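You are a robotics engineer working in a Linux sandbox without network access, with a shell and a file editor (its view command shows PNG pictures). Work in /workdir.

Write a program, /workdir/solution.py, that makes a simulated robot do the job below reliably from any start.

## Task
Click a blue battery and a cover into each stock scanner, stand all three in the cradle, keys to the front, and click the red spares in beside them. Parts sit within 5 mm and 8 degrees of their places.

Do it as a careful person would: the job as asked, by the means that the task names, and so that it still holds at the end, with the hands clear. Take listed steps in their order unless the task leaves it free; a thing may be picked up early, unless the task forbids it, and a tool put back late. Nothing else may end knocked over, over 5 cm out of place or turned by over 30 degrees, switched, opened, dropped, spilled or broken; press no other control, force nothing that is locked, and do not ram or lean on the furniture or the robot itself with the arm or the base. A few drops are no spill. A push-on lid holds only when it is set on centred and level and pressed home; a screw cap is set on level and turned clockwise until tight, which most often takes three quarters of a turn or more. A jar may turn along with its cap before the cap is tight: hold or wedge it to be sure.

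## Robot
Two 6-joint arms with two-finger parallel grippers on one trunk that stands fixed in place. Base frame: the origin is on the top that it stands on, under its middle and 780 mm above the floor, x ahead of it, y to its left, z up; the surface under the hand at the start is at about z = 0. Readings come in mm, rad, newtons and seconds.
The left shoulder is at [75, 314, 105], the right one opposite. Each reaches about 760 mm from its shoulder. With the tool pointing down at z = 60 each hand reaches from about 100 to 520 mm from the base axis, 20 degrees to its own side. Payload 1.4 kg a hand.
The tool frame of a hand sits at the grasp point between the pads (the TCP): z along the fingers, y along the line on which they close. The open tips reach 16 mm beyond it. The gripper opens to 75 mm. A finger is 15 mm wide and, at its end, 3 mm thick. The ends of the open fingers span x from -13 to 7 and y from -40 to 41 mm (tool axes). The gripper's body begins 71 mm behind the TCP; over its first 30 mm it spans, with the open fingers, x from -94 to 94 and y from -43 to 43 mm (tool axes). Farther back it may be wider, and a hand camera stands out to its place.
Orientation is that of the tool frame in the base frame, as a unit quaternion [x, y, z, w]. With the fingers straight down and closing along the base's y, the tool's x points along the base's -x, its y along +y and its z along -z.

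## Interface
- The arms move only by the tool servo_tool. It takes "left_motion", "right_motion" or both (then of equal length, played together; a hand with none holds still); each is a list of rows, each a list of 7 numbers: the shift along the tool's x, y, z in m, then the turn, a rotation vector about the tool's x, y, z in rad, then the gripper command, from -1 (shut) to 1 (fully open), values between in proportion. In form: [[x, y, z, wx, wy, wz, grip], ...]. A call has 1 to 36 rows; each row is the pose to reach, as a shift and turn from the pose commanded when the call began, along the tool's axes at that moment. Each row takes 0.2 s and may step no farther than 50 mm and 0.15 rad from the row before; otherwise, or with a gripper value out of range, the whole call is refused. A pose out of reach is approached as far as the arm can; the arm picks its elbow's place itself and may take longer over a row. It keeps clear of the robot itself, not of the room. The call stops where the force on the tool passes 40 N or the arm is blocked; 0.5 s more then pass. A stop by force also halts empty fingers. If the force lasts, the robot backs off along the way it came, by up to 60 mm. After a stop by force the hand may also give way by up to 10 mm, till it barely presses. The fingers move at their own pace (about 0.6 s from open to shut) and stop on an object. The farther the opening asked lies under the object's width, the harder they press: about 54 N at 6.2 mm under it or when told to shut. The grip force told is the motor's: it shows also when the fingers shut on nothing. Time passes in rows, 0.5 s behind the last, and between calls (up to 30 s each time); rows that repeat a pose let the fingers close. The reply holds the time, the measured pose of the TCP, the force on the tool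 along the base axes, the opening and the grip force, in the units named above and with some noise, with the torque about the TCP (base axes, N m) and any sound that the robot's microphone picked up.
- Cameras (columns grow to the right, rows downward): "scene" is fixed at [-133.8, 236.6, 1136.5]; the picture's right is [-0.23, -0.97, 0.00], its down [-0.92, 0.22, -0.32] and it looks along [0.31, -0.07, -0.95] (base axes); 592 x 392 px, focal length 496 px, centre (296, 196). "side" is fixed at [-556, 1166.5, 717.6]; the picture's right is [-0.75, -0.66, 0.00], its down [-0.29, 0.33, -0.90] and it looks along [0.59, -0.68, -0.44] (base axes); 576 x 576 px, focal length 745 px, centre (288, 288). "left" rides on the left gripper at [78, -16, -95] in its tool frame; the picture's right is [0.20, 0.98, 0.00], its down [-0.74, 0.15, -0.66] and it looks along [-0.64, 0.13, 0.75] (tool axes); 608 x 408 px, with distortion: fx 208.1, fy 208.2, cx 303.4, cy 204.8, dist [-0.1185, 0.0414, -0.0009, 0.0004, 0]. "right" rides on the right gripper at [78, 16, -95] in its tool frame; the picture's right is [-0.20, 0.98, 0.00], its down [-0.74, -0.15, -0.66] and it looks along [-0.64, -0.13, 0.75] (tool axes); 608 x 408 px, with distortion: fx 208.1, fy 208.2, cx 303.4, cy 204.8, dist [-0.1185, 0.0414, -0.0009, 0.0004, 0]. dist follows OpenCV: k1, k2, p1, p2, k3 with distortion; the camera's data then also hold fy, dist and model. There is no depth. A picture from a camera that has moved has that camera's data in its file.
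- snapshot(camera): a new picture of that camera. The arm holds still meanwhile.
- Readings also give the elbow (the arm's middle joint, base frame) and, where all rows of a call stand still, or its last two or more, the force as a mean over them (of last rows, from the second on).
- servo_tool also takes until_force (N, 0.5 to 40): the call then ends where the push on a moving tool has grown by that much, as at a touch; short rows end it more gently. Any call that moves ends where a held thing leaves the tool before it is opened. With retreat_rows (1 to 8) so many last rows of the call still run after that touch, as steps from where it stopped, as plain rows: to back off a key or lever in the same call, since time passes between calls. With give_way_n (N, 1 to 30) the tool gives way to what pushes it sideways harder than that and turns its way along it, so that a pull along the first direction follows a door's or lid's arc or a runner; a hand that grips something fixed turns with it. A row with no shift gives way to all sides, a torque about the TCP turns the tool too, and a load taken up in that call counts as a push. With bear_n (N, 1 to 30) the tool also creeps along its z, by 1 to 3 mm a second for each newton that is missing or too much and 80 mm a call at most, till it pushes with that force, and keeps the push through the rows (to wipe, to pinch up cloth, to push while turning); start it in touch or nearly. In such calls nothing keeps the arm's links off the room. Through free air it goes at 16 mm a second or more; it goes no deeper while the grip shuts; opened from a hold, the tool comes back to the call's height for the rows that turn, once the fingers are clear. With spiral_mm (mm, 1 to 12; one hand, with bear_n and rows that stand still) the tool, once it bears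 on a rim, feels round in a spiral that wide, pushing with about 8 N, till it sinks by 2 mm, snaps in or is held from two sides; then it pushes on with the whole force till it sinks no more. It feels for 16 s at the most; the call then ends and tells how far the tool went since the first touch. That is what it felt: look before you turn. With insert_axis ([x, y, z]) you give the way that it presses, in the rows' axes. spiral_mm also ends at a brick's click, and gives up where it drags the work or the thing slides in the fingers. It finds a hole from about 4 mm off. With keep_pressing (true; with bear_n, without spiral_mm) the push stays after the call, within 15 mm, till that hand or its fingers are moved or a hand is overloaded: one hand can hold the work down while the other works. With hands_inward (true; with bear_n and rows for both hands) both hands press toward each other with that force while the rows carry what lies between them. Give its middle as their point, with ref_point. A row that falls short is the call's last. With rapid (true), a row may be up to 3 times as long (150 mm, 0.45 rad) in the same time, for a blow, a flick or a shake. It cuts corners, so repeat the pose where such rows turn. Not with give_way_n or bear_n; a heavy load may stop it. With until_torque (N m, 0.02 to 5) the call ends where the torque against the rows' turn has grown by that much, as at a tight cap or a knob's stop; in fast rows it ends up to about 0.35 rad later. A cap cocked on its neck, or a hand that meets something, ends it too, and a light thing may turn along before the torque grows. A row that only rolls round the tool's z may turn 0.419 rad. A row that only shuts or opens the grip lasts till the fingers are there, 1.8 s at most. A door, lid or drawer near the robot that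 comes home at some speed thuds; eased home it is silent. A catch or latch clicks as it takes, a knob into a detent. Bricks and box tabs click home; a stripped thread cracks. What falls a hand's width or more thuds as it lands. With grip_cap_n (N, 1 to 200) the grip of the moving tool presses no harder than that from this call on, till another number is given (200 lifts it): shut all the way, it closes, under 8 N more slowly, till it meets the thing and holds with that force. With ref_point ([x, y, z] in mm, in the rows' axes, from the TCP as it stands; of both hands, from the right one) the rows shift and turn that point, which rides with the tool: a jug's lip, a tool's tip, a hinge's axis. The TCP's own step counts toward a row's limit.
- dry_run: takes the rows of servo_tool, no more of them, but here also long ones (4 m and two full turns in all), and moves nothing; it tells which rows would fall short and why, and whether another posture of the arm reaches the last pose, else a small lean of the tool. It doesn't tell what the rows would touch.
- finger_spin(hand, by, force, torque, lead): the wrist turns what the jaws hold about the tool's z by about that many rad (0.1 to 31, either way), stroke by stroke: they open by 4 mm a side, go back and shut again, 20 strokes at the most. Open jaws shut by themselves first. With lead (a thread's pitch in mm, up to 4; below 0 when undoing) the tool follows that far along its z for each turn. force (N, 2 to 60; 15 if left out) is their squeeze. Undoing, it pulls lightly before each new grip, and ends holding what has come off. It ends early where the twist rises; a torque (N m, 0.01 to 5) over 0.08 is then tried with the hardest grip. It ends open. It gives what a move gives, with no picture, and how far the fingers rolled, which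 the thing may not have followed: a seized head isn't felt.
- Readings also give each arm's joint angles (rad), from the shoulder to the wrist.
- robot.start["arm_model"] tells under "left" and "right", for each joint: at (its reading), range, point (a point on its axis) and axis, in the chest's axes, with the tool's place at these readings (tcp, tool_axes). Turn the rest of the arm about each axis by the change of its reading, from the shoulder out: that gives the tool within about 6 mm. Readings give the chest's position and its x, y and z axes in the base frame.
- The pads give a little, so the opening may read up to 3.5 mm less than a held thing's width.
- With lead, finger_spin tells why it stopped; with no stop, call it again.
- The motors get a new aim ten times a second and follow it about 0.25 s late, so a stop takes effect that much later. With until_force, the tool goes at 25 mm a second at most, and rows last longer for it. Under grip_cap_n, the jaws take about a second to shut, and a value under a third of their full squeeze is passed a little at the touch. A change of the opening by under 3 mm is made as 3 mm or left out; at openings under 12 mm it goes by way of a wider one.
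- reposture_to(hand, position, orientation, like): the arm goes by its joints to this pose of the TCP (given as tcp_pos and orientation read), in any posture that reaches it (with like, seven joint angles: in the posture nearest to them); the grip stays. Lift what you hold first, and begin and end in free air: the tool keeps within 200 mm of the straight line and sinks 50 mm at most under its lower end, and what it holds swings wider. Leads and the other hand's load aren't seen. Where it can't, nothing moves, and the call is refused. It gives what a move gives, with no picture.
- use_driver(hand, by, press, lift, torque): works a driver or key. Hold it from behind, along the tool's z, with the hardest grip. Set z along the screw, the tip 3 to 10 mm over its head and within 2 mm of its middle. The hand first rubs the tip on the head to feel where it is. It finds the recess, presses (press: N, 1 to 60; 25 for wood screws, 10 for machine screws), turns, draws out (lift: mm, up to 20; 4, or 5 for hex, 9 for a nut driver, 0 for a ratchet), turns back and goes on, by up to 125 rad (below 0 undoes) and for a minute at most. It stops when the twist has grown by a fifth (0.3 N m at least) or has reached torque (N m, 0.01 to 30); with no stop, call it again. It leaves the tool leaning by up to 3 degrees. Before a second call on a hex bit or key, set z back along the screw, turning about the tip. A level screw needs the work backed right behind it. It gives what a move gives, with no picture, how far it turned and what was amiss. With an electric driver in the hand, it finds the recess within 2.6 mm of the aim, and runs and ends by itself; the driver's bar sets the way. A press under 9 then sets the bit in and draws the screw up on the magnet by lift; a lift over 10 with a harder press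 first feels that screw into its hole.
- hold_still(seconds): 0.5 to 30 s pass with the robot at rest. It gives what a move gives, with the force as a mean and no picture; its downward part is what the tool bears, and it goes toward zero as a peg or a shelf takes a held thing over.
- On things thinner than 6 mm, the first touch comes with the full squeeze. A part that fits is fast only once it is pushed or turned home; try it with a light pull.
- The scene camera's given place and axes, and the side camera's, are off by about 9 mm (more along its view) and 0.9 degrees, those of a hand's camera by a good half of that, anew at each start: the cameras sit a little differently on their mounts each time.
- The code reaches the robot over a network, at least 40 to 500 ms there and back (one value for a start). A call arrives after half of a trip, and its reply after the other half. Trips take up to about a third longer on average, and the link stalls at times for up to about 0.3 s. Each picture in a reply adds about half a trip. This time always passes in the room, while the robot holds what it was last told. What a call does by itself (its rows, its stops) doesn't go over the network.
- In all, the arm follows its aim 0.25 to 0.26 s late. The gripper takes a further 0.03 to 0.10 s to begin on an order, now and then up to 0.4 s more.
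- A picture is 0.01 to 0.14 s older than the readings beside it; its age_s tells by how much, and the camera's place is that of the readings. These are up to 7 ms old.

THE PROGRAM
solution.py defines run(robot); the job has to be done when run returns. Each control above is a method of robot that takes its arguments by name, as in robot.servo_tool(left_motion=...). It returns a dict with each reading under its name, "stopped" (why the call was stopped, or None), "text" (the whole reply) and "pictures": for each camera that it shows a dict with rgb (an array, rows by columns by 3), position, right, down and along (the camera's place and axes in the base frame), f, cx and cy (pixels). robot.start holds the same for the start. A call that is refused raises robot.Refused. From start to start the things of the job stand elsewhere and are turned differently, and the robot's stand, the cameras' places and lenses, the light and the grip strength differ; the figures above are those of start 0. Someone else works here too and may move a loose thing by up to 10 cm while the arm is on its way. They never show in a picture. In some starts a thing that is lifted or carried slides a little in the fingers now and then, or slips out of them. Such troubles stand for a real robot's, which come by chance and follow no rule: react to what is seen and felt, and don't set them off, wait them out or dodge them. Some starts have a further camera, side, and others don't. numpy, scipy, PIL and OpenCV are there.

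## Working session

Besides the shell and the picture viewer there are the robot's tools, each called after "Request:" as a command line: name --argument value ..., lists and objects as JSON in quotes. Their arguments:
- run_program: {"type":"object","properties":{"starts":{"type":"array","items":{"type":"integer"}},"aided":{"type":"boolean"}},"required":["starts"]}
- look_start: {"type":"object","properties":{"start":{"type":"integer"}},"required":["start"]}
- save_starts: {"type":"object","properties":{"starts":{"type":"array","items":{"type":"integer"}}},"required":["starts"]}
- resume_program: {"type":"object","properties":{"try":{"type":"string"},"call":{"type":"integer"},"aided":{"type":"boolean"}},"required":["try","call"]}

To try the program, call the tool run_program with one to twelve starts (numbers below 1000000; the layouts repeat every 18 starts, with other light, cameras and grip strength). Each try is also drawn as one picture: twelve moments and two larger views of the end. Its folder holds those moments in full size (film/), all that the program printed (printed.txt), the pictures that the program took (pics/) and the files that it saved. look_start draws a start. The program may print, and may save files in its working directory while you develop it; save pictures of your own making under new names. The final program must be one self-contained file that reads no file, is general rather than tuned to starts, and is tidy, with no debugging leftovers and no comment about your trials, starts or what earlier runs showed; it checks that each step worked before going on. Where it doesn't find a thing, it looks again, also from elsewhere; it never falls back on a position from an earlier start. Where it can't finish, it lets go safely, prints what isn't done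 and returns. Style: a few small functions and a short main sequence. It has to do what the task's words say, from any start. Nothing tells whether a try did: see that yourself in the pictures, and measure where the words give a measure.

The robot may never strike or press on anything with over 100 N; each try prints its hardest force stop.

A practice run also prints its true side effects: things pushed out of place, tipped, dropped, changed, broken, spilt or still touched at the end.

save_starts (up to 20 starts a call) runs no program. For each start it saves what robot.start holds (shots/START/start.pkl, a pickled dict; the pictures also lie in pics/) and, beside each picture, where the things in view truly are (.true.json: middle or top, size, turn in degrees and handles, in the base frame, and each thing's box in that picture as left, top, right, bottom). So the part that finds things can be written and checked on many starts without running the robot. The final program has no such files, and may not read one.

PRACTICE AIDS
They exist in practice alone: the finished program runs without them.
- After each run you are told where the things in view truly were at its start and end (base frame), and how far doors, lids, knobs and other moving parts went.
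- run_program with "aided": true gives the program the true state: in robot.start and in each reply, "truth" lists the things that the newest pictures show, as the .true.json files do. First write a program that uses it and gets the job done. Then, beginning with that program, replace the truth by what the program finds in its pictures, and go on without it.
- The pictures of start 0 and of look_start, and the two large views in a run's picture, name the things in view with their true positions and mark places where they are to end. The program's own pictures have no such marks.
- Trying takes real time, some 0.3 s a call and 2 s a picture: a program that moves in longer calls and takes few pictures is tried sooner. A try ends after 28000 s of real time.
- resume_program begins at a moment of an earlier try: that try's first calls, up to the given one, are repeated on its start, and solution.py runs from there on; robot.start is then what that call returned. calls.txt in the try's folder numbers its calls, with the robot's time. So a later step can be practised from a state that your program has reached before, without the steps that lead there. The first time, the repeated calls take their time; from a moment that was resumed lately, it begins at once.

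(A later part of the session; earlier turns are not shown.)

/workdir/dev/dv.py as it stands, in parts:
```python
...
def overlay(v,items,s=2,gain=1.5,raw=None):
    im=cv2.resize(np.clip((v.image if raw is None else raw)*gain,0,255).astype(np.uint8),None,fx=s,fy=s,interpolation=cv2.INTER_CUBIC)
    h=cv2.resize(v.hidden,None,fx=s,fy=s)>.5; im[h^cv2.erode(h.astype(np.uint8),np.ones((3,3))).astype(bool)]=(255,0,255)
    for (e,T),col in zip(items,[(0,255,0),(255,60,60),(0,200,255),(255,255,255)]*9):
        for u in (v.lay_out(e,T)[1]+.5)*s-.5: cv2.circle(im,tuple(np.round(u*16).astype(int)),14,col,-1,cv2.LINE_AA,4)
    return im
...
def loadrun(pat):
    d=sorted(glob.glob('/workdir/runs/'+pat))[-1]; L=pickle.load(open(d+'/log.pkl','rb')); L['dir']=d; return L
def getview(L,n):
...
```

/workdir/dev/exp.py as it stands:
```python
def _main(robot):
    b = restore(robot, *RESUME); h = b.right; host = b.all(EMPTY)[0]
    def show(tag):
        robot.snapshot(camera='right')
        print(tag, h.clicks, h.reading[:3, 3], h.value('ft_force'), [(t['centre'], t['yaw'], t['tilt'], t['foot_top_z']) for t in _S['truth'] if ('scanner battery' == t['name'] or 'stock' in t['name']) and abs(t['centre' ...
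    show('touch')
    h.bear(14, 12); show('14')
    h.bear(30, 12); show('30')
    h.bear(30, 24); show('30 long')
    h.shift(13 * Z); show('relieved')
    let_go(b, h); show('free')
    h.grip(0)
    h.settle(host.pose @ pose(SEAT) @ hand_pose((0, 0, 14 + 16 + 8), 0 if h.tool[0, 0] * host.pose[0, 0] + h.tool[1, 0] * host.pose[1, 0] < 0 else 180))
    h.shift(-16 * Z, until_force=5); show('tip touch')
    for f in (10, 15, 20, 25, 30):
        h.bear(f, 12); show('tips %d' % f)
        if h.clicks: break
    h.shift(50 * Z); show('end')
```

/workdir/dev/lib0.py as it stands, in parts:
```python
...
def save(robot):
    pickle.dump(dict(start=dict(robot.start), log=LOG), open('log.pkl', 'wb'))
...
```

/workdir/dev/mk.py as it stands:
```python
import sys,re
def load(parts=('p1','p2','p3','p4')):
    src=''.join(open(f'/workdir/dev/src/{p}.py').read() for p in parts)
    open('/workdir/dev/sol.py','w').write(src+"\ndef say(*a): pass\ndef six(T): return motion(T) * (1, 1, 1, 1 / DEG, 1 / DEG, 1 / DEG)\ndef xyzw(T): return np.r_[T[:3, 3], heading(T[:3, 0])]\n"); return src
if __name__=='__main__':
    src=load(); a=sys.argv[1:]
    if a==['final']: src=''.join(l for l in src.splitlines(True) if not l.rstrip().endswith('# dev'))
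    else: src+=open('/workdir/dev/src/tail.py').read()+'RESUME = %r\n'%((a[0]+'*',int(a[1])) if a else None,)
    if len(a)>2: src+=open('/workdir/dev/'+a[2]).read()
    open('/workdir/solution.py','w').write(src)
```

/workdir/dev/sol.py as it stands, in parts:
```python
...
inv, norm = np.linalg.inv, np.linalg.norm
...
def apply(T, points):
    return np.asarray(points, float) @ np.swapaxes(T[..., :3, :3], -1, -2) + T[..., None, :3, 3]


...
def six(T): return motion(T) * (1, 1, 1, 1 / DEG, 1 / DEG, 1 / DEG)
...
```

```bash
cd /workdir/dev; cat > t32.py <<'EOF'
from dv import *
import sys
for r in sys.argv[1:]:
    L=loadrun(r); st=L['states'][max(L['states'])]
    for h in st['hands']:
        sh=[round(float(e['share']),2) for e in L['log'] if e['name']=='fit' and not e['kind'] and e['pic'][1]==h['side']]
        d=h['mount']@inv(h['given_mount'])
        print(r,h['side'],'shift',h['mount'][:3,3]-h['given_mount'][:3,3],'rot',six(d)[3:],'tip moves',apply(d,[(0,0,16)])[0]-(0,0,16),sh)
EOF
python3 t32.py 021_start4 021_start6 022_start6 022_start1 022_start2 022_start3; grep -h TRUE ../runs/022_start{6,1,2}/dev.txt | cut -c1-120
```

```text
021_start4 left shift [0.86 0.3  0.14] rot [-0.29  0.14  0.2 ] tip moves [1.08 0.58 0.25] [0.92, 0.75, 0.97, 0.97, 0.97, 0.98, 0.97, 0.97]
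021_start4 right shift [ 0.    5.33 -5.7 ] rot [-0.14  0.1   0.04] tip moves [ 0.21  5.56 -5.53] [0.9, 0.92, 0.95, 0.97, 0.98]
021_start6 left shift [ 4.25 -0.71 -4.62] rot [-0.22  0.18  0.06] tip moves [ 4.59 -0.36 -4.44] [0.93, 0.95, 0.95, 0.95]
021_start6 right shift [-4.71  2.02 10.67] rot [-0.58 -0.1   0.1 ] tip moves [-4.88  3.02 10.68] [0.85, 0.85, 0.75, 0.75, 0.88]
022_start6 left shift [ 4.35 -0.77 -4.5 ] rot [-0.25  0.09  0.05] tip moves [ 4.5  -0.36 -4.45] [0.93, 0.95, 0.95, 0.95, 0.95, 0.95, 0.95, 0.95]
022_start6 right shift [-4.82  2.17 10.76] rot [-0.54 -0.06  0.16] tip moves [-4.9   3.   10.81] [0.85, 0.85, 0.75, 0.87, 0.9]
022_start1 left shift [2.18 6.36 1.51] rot [ 0.26  0.13 -0.15] tip moves [2.48 6.06 1.77] [0.95, 1.0, 0.98, 1.0, 0.98, 0.98, 0.98, 0.98]
022_start1 right shift [0. 0. 0.] rot [-0.  0. -0.] tip moves [ 0.  0. -0.] [0.5, 0.5, 0.5, 0.5, 0.5]
022_start2 left shift [-3.92  1.25  3.95] rot [-0.06 -0.04 -0.07] tip moves [-3.98  1.47  3.88] [0.92, 0.95, 0.97, 0.97, 0.95, 0.95, 0.95, 0.95]
022_start2 right shift [-4.37 -0.2   9.27] rot [-0.54 -0.04  0.18] tip moves [-4.41  0.6   9.35] [0.95, 0.75, 0.5, 0.5, 0.75, 0.5, 0.5, 0.75]
022_start3 left shift [-1.63 -4.85  0.7 ] rot [-0.28 -0.14  0.05] tip moves [-1.91 -4.39  0.44] [0.93, 0.97, 1.0]
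022_start3 right shift [0. 0. 0.] rot [ 0. -0. -0.] tip moves [-0.  0.  0.] [0.5, 0.5, 0.5, 0.5]
[144] TRUE blue battery true-est [0.4 0.4 0.6] tilt 0 dyaw -1 est [ 1.3  1.6 18.9  0.5 -0.2 -0.3]
[150] TRUE blue battery true-est [0.  0.9 0.6] tilt 1 dyaw 0 est [-0.4  1.1  9.9 -0.3  0.4 -0.3]
[176] TRUE blue battery true-est [-0.2  0.4  1.1] tilt 1 dyaw 0 est [-0.9 -0.4 19.4  0.1  0.4  0.4]
[182] TRUE blue battery true-est [-0.  -0.4 -0. ] tilt 1 dyaw 0 est [-0.6 -1.2  9.5 -0.5 -0.8 -0.1]
[213] TRUE blue battery true-est [0.6 1.4 1.3] tilt 1 dyaw 0 est [ 0.  -1.5 20.2 -0.4 -0.  -0. ]
[219] TRUE blue battery true-est [0.2 0.8 0.8] tilt 1 dyaw 1 est [-0.4 -0.   9.7  0.3 -0.7  0.5]
[243] TRUE cover true-est [0.7 0.7 0.4] tilt 1 dyaw 0 est [-0.1 -0.3 20.1 -0.   0.5  0.3]
[246] TRUE cover true-est [-0.6  0.5  0.9] tilt 1 dyaw -1 est [-0.1 -0.6  8.6 -0.6 -0.8 -0.2]
[263] TRUE cover true-est [0.2 1.  0.6] tilt 1 dyaw 0 est [ 0.6  0.2 20.9 -0.1 -0.  -0.1]
[265] TRUE cover true-est [ 0.8  0.5 -0.7] tilt 1 dyaw 1 est [ 0.  -0.3  9.2  0.4  0.2  0.7]
[282] TRUE cover true-est [0.6 1.  0.5] tilt 1 dyaw 0 est [ 0.9 -0.7 21.   0.2  0.   0.2]
[288] TRUE cover true-est [0.  0.9 0.7] tilt 1 dyaw 0 est [-1.7 -1.   7.8 -0.4  0.2 -0.1]
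[317] TRUE cover true-est [7.5 0.4 0. ] tilt 1 dyaw 0 est [ 1.8 -0.5 20.5 -0.4 -0.  -0.2]
[323] TRUE cover true-est [5.4 0.6 1.1] tilt 7 dyaw 0 est [-0.3 -0.3  8.4 -0.2 -6.3  0.3]
[343] TRUE cover true-est [-2.1  0.5 -1.4] tilt 2 dyaw -1 est [ 0.3 -0.5 19.9  0.3 -0.2 -0.2]
[345] TRUE cover true-est [-2.3  0.3 -1.9] tilt 1 dyaw -1 est [-1.1 -0.8 10.4 -0.2  0.7  0.3]
[361] TRUE cover true-est [-1.3 -0.8 -0.3] tilt 3 dyaw 0 est [-0.9  0.4 19.8 -0.1 -0.6 -0.3]
[366] TRUE cover true-est [-0.7 -0.2 -1. ] tilt 2 dyaw 0 est [-0.5  0.1  9.5  0.4  0.8  0.3]
[394] TRUE cover true-est [ 2.1  0.7 -1.1] tilt 1 dyaw 0 est [-0.6  0.7 20.6  0.2 -0.   0.1]
[396] TRUE cover true-est [-1.7  0.2 -0.7] tilt 1 dyaw 0 est [-4.5 -0.8  9.2  0.1  0.9  0.1]
[438] TRUE upright scanner true-est [-1.5  0.4  2.9] tilt 91 dyaw 0 est [-41.1   0.8  -0.3  -0.1   0.2   0.2]
[487] TRUE upright scanner true-est [ 0.4 -0.2  2.9] tilt 92 dyaw 0 est [-42.    0.5  -0.2  -0.3  -0.1   0.2]
[534] TRUE upright scanner true-est [ 0.4  0.3 -2.2] tilt 90 dyaw 0 est [-42.2   0.2  -1.1  -0.   -0.1   0.4]
[578] TRUE red spare true-est [ 0.   0.5 -1. ] tilt 1 dyaw 0 est [ 0.1 -0.5 18.3  0.1 -0.5 -0.5]
[581] TRUE red spare true-est [-0.4  0.3 -0.2] tilt 0 dyaw 1 est [-0.5  1.7  7.5 -0.  -0.5  0.2]
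[636] TRUE red spare true-est [0.  1.  0.4] tilt 0 dyaw 0 est [ 0.   1.1 20.9  0.6 -0.2  0.2]
[642] TRUE red spare true-est [-0.3  0.9  0.3] tilt 1 dyaw 0 est [ 0.3  0.1  8.  -0.3  0.1  0.3]
[146] TRUE blue battery true-est [-0.2 -0.   0.1] tilt 1 dyaw 1 est [ 0.1  0.2 19.4 -0.   0.5  0.5]
[149] TRUE blue battery true-est [-0.5 -0.3  0.1] tilt 1 dyaw 1 est [-0.2 -0.   9.4  0.5 -0.1  0.2]
[176] TRUE blue battery true-est [ 1.  -0.1  0.8] tilt 1 dyaw 1 est [ 0.2 -0.1 19.7  0.4  0.1  0.5]
[182] TRUE blue battery true-est [0.3 0.  1. ] tilt 1 dyaw 0 est [-0.4 -1.1  9.5 -0.6 -0.1 -0.1]
[213] TRUE blue battery true-est [ 1.2 -0.8  1.4] tilt 0 dyaw 0 est [-0.5  0.4 19.1  0.   0.5 -0.2]
[215] TRUE blue battery true-est [ 0.5 -1.6  0.6] tilt 1 dyaw 0 est [-0.1  0.6  9.9  0.3 -0.6  0.1]
[248] TRUE cover true-est [-0.4 -0.4  0.2] tilt 0 dyaw 1 est [-0.2 -0.2 20.3 -0.3  0.2  0.3]
[254] TRUE cover true-est [-0.1 -1.2  0. ] tilt 0 dyaw 1 est [-0.9  1.   8.5 -0.1  0.   0.3]
[270] TRUE cover true-est [-0.9 -0.2  0.2] tilt 1 dyaw 0 est [-0.6 -0.2 19.3 -0.1 -0.1  0. ]
[276] TRUE cover true-est [-1.  -0.7 -0.2] tilt 1 dyaw 0 est [ 0.4 -0.7  9.7  0.1 -0.3  0.3]
[312] TRUE cover true-est [ 3.3  0.4 -0.5] tilt 1 dyaw 0 est [ 3.5  0.6 20.   0.8  0.3 -0.1]
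[315] TRUE cover true-est [ 6.   0.2 -0.6] tilt 0 dyaw 0 est [ 2.3 -0.8 10.1 -0.2  0.2  0.3]
[353] TRUE cover true-est [ 0.5 -0.3 -1.2] tilt 0 dyaw 0 est [-4.3 -0.2 19.7  0.3  0.6 -0.1]
[356] TRUE cover true-est [-1.1 -0.3 -0.8] tilt 1 dyaw 0 est [-1.8 -1.1  8.3 -0.1  0.2 -0.1]
[412] TRUE upright scanner true-est [-0.8 -0.2  3.1] tilt 91 dyaw 0 est [-41.9   0.4   0.   -0.4   0.2  -0.1]
[455] TRUE upright scanner true-est [-0.6 -0.   3.5] tilt 89 dyaw 0 est [-36.1   0.3  -0.1  -0.7  -1.7   0.3]
[500] TRUE upright scanner true-est [-0.  0.  3.] tilt 91 dyaw 0 est [-43.   -0.5   0.3   0.1   0.1   0.1]
[554] TRUE red spare true-est [-2.7 -0.4  0.3] tilt 0 dyaw 0 est [-0.2 -0.6 20.   0.2 -0.3 -0.5]
[557] TRUE red spare true-est [-2.2 -5.9  1.6] tilt 0 dyaw 1 est [-1.   6.2  6.8  1.8  1.4  3.5]
[576] TRUE red spare true-est [-3.3 -2.3  0.4] tilt 1 dyaw -4 est [ 0.3 -0.7 19.9  0.2  0.   0.6]
[578] TRUE red spare true-est [-2.7 -3.   1.2] tilt 2 dyaw -5 est [1.7 0.  8.1 0.1 0.6 0.5]
[598] TRUE red spare true-est [-2.9 -3.5  1.6] tilt 3 dyaw -4 est [-1.   0.4 17.7 -0.5 -0.5  0.6]
[604] TRUE red spare true-est [-2.3 -2.5  1.1] tilt 3 dyaw -5 est [ 0.2 -0.4 10.2  0.2  0.7  0.2]
[637] TRUE red spare true-est [-0.9  1.2  0.1] tilt 1 dyaw 0 est [-1.1 -1.2 19.2 -0.2 -0.4 -0. ]
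[640] TRUE red spare true-est [-0.6  1.8  0.8] tilt 0 dyaw 0 est [-0.4  0.2  9.5 -0.  -0.1 -0. ]
[146] TRUE blue battery true-est [ 0.5 -0.6  0.8] tilt 1 dyaw 0 est [-0.2  0.4 19.7 -0.1 -0.1  0.6]
[152] TRUE blue battery true-est [0.7 0.3 0.5] tilt 1 dyaw -1 est [ 0.   0.3  9.  -0.1 -0.4 -0.3]
[183] TRUE blue battery true-est [ 0.6 -0.   0.6] tilt 0 dyaw 0 est [-0.1 -0.1 19.9 -0.3  0.1  0. ]
[189] TRUE blue battery true-est [-0.3  0.1 -0.1] tilt 0 dyaw 0 est [ 0.1  0.1  9.6 -0.3 -0.5 -0.1]
[218] TRUE blue battery true-est [-0.   0.9  0.3] tilt 2 dyaw 0 est [ 0.3 -0.  20.2  0.2 -0.1  0.1]
[224] TRUE blue battery true-est [-0.4  0.8  0.1] tilt 2 dyaw 0 est [-0.  -1.3  9.4 -0.9 -0.3  0.1]
[254] TRUE cover true-est [ 0.6 -0.1 -0.3] tilt 1 dyaw 0 est [ 0.8 -0.1 20.8 -0.1  0.7  0.2]
[258] TRUE cover true-est [ 0.3 -0.1  0.5] tilt 1 dyaw 0 est [-0.3  0.9  8.   0.1 -0.6 -0.3]
[274] TRUE cover true-est [ 0.5 -0.   0.3] tilt 1 dyaw 0 est [ 0.8 -0.  21.2  0.2  0.5  0.1]
[277] TRUE cover true-est [ 0.5  0.2 -0.1] tilt 1 dyaw 0 est [-0.2  0.3  8.6  0.3 -0.1  0. ]
[290] TRUE cover true-est [1.  0.1 0.7] tilt 1 dyaw 0 est [ 0.3 -0.8 20.8  0.4 -0.5  0.1]
[296] TRUE cover true-est [0.9 0.3 0.6] tilt 1 dyaw 0 est [-1.8 -0.8  7.9 -0.5  0.3  0. ]
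[330] TRUE cover true-est [-0.1  0.   0.4] tilt 1 dyaw 0 est [ 0.2  1.  20.1 -0.2 -0.  -0.1]
[334] TRUE cover true-est [ 0.2 -0.4 -0.1] tilt 1 dyaw 0 est [ 0.4 -1.4  9.6  0.3  0.4  0. ]
[366] TRUE cover true-est [-0.5  0.9 -0.3] tilt 0 dyaw 0 est [ 0.8  0.2 19.8  0.1  0.4  0.1]
[371] TRUE cover true-est [-1.   0.4 -0.5] tilt 1 dyaw 0 est [ 0.3 -0.4  9.   0.3  0.   0.1]
[413] TRUE upright scanner true-est [ 0.2 -0.5  3.8] tilt 91 dyaw 0 est [-42.2   0.7   0.   -0.   -0.1   0.1]
[495] TRUE upright scanner true-est [-0.4  0.   3.6] tilt 91 dyaw 0 est [-41.4   0.3  -0.3  -0.2  -0.    0.1]
```

```bash
cd /workdir/dev; cat > t33.py <<'EOF'
from dv import *
import sys
ims=[]
for r,side in [a.split(':') for a in sys.argv[1:]]:
    L=loadrun(r); fits=[e for e in L['log'] if e['name']=='fit' and not e['kind'] and e['pic'][1]==side]
    raws=[getview(L,e['pic'][0]) for e in fits]; v=raws[-1]; mean=np.mean([x.raw for x in raws],0)
    v.hidden[:]=0
    im=overlay(v,[(fits[-1]['edges'],fits[-1]['T'])],s=2.5,gain=2.2,raw=mean)
    ims.append(im[400:,300:1250]); print(r,side,len(fits),fits[-1]['share'],inv(fits[-1]['T'])[:3,3]-inv(fits[-1]['T0'])[:3,3])
Image.fromarray(np.vstack([np.hstack(ims[i:i+2]) for i in range(0,len(ims),2)])).save('/tmp/a.png')
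EOF
rm -f /tmp/a.png; python3 t33.py 022_start3:right 022_start1:right 022_start2:right 022_start1:left
```

```text
022_start3 right 4 0.5 [-2.19 -1.62 -2.69]
022_start1 right 5 0.5 [-1.51 -4.56  2.12]
022_start2 right 8 0.75 [-4.37 -0.2   9.27]
022_start1 left 8 0.9833333333333333 [2.18 6.36 1.51]
```

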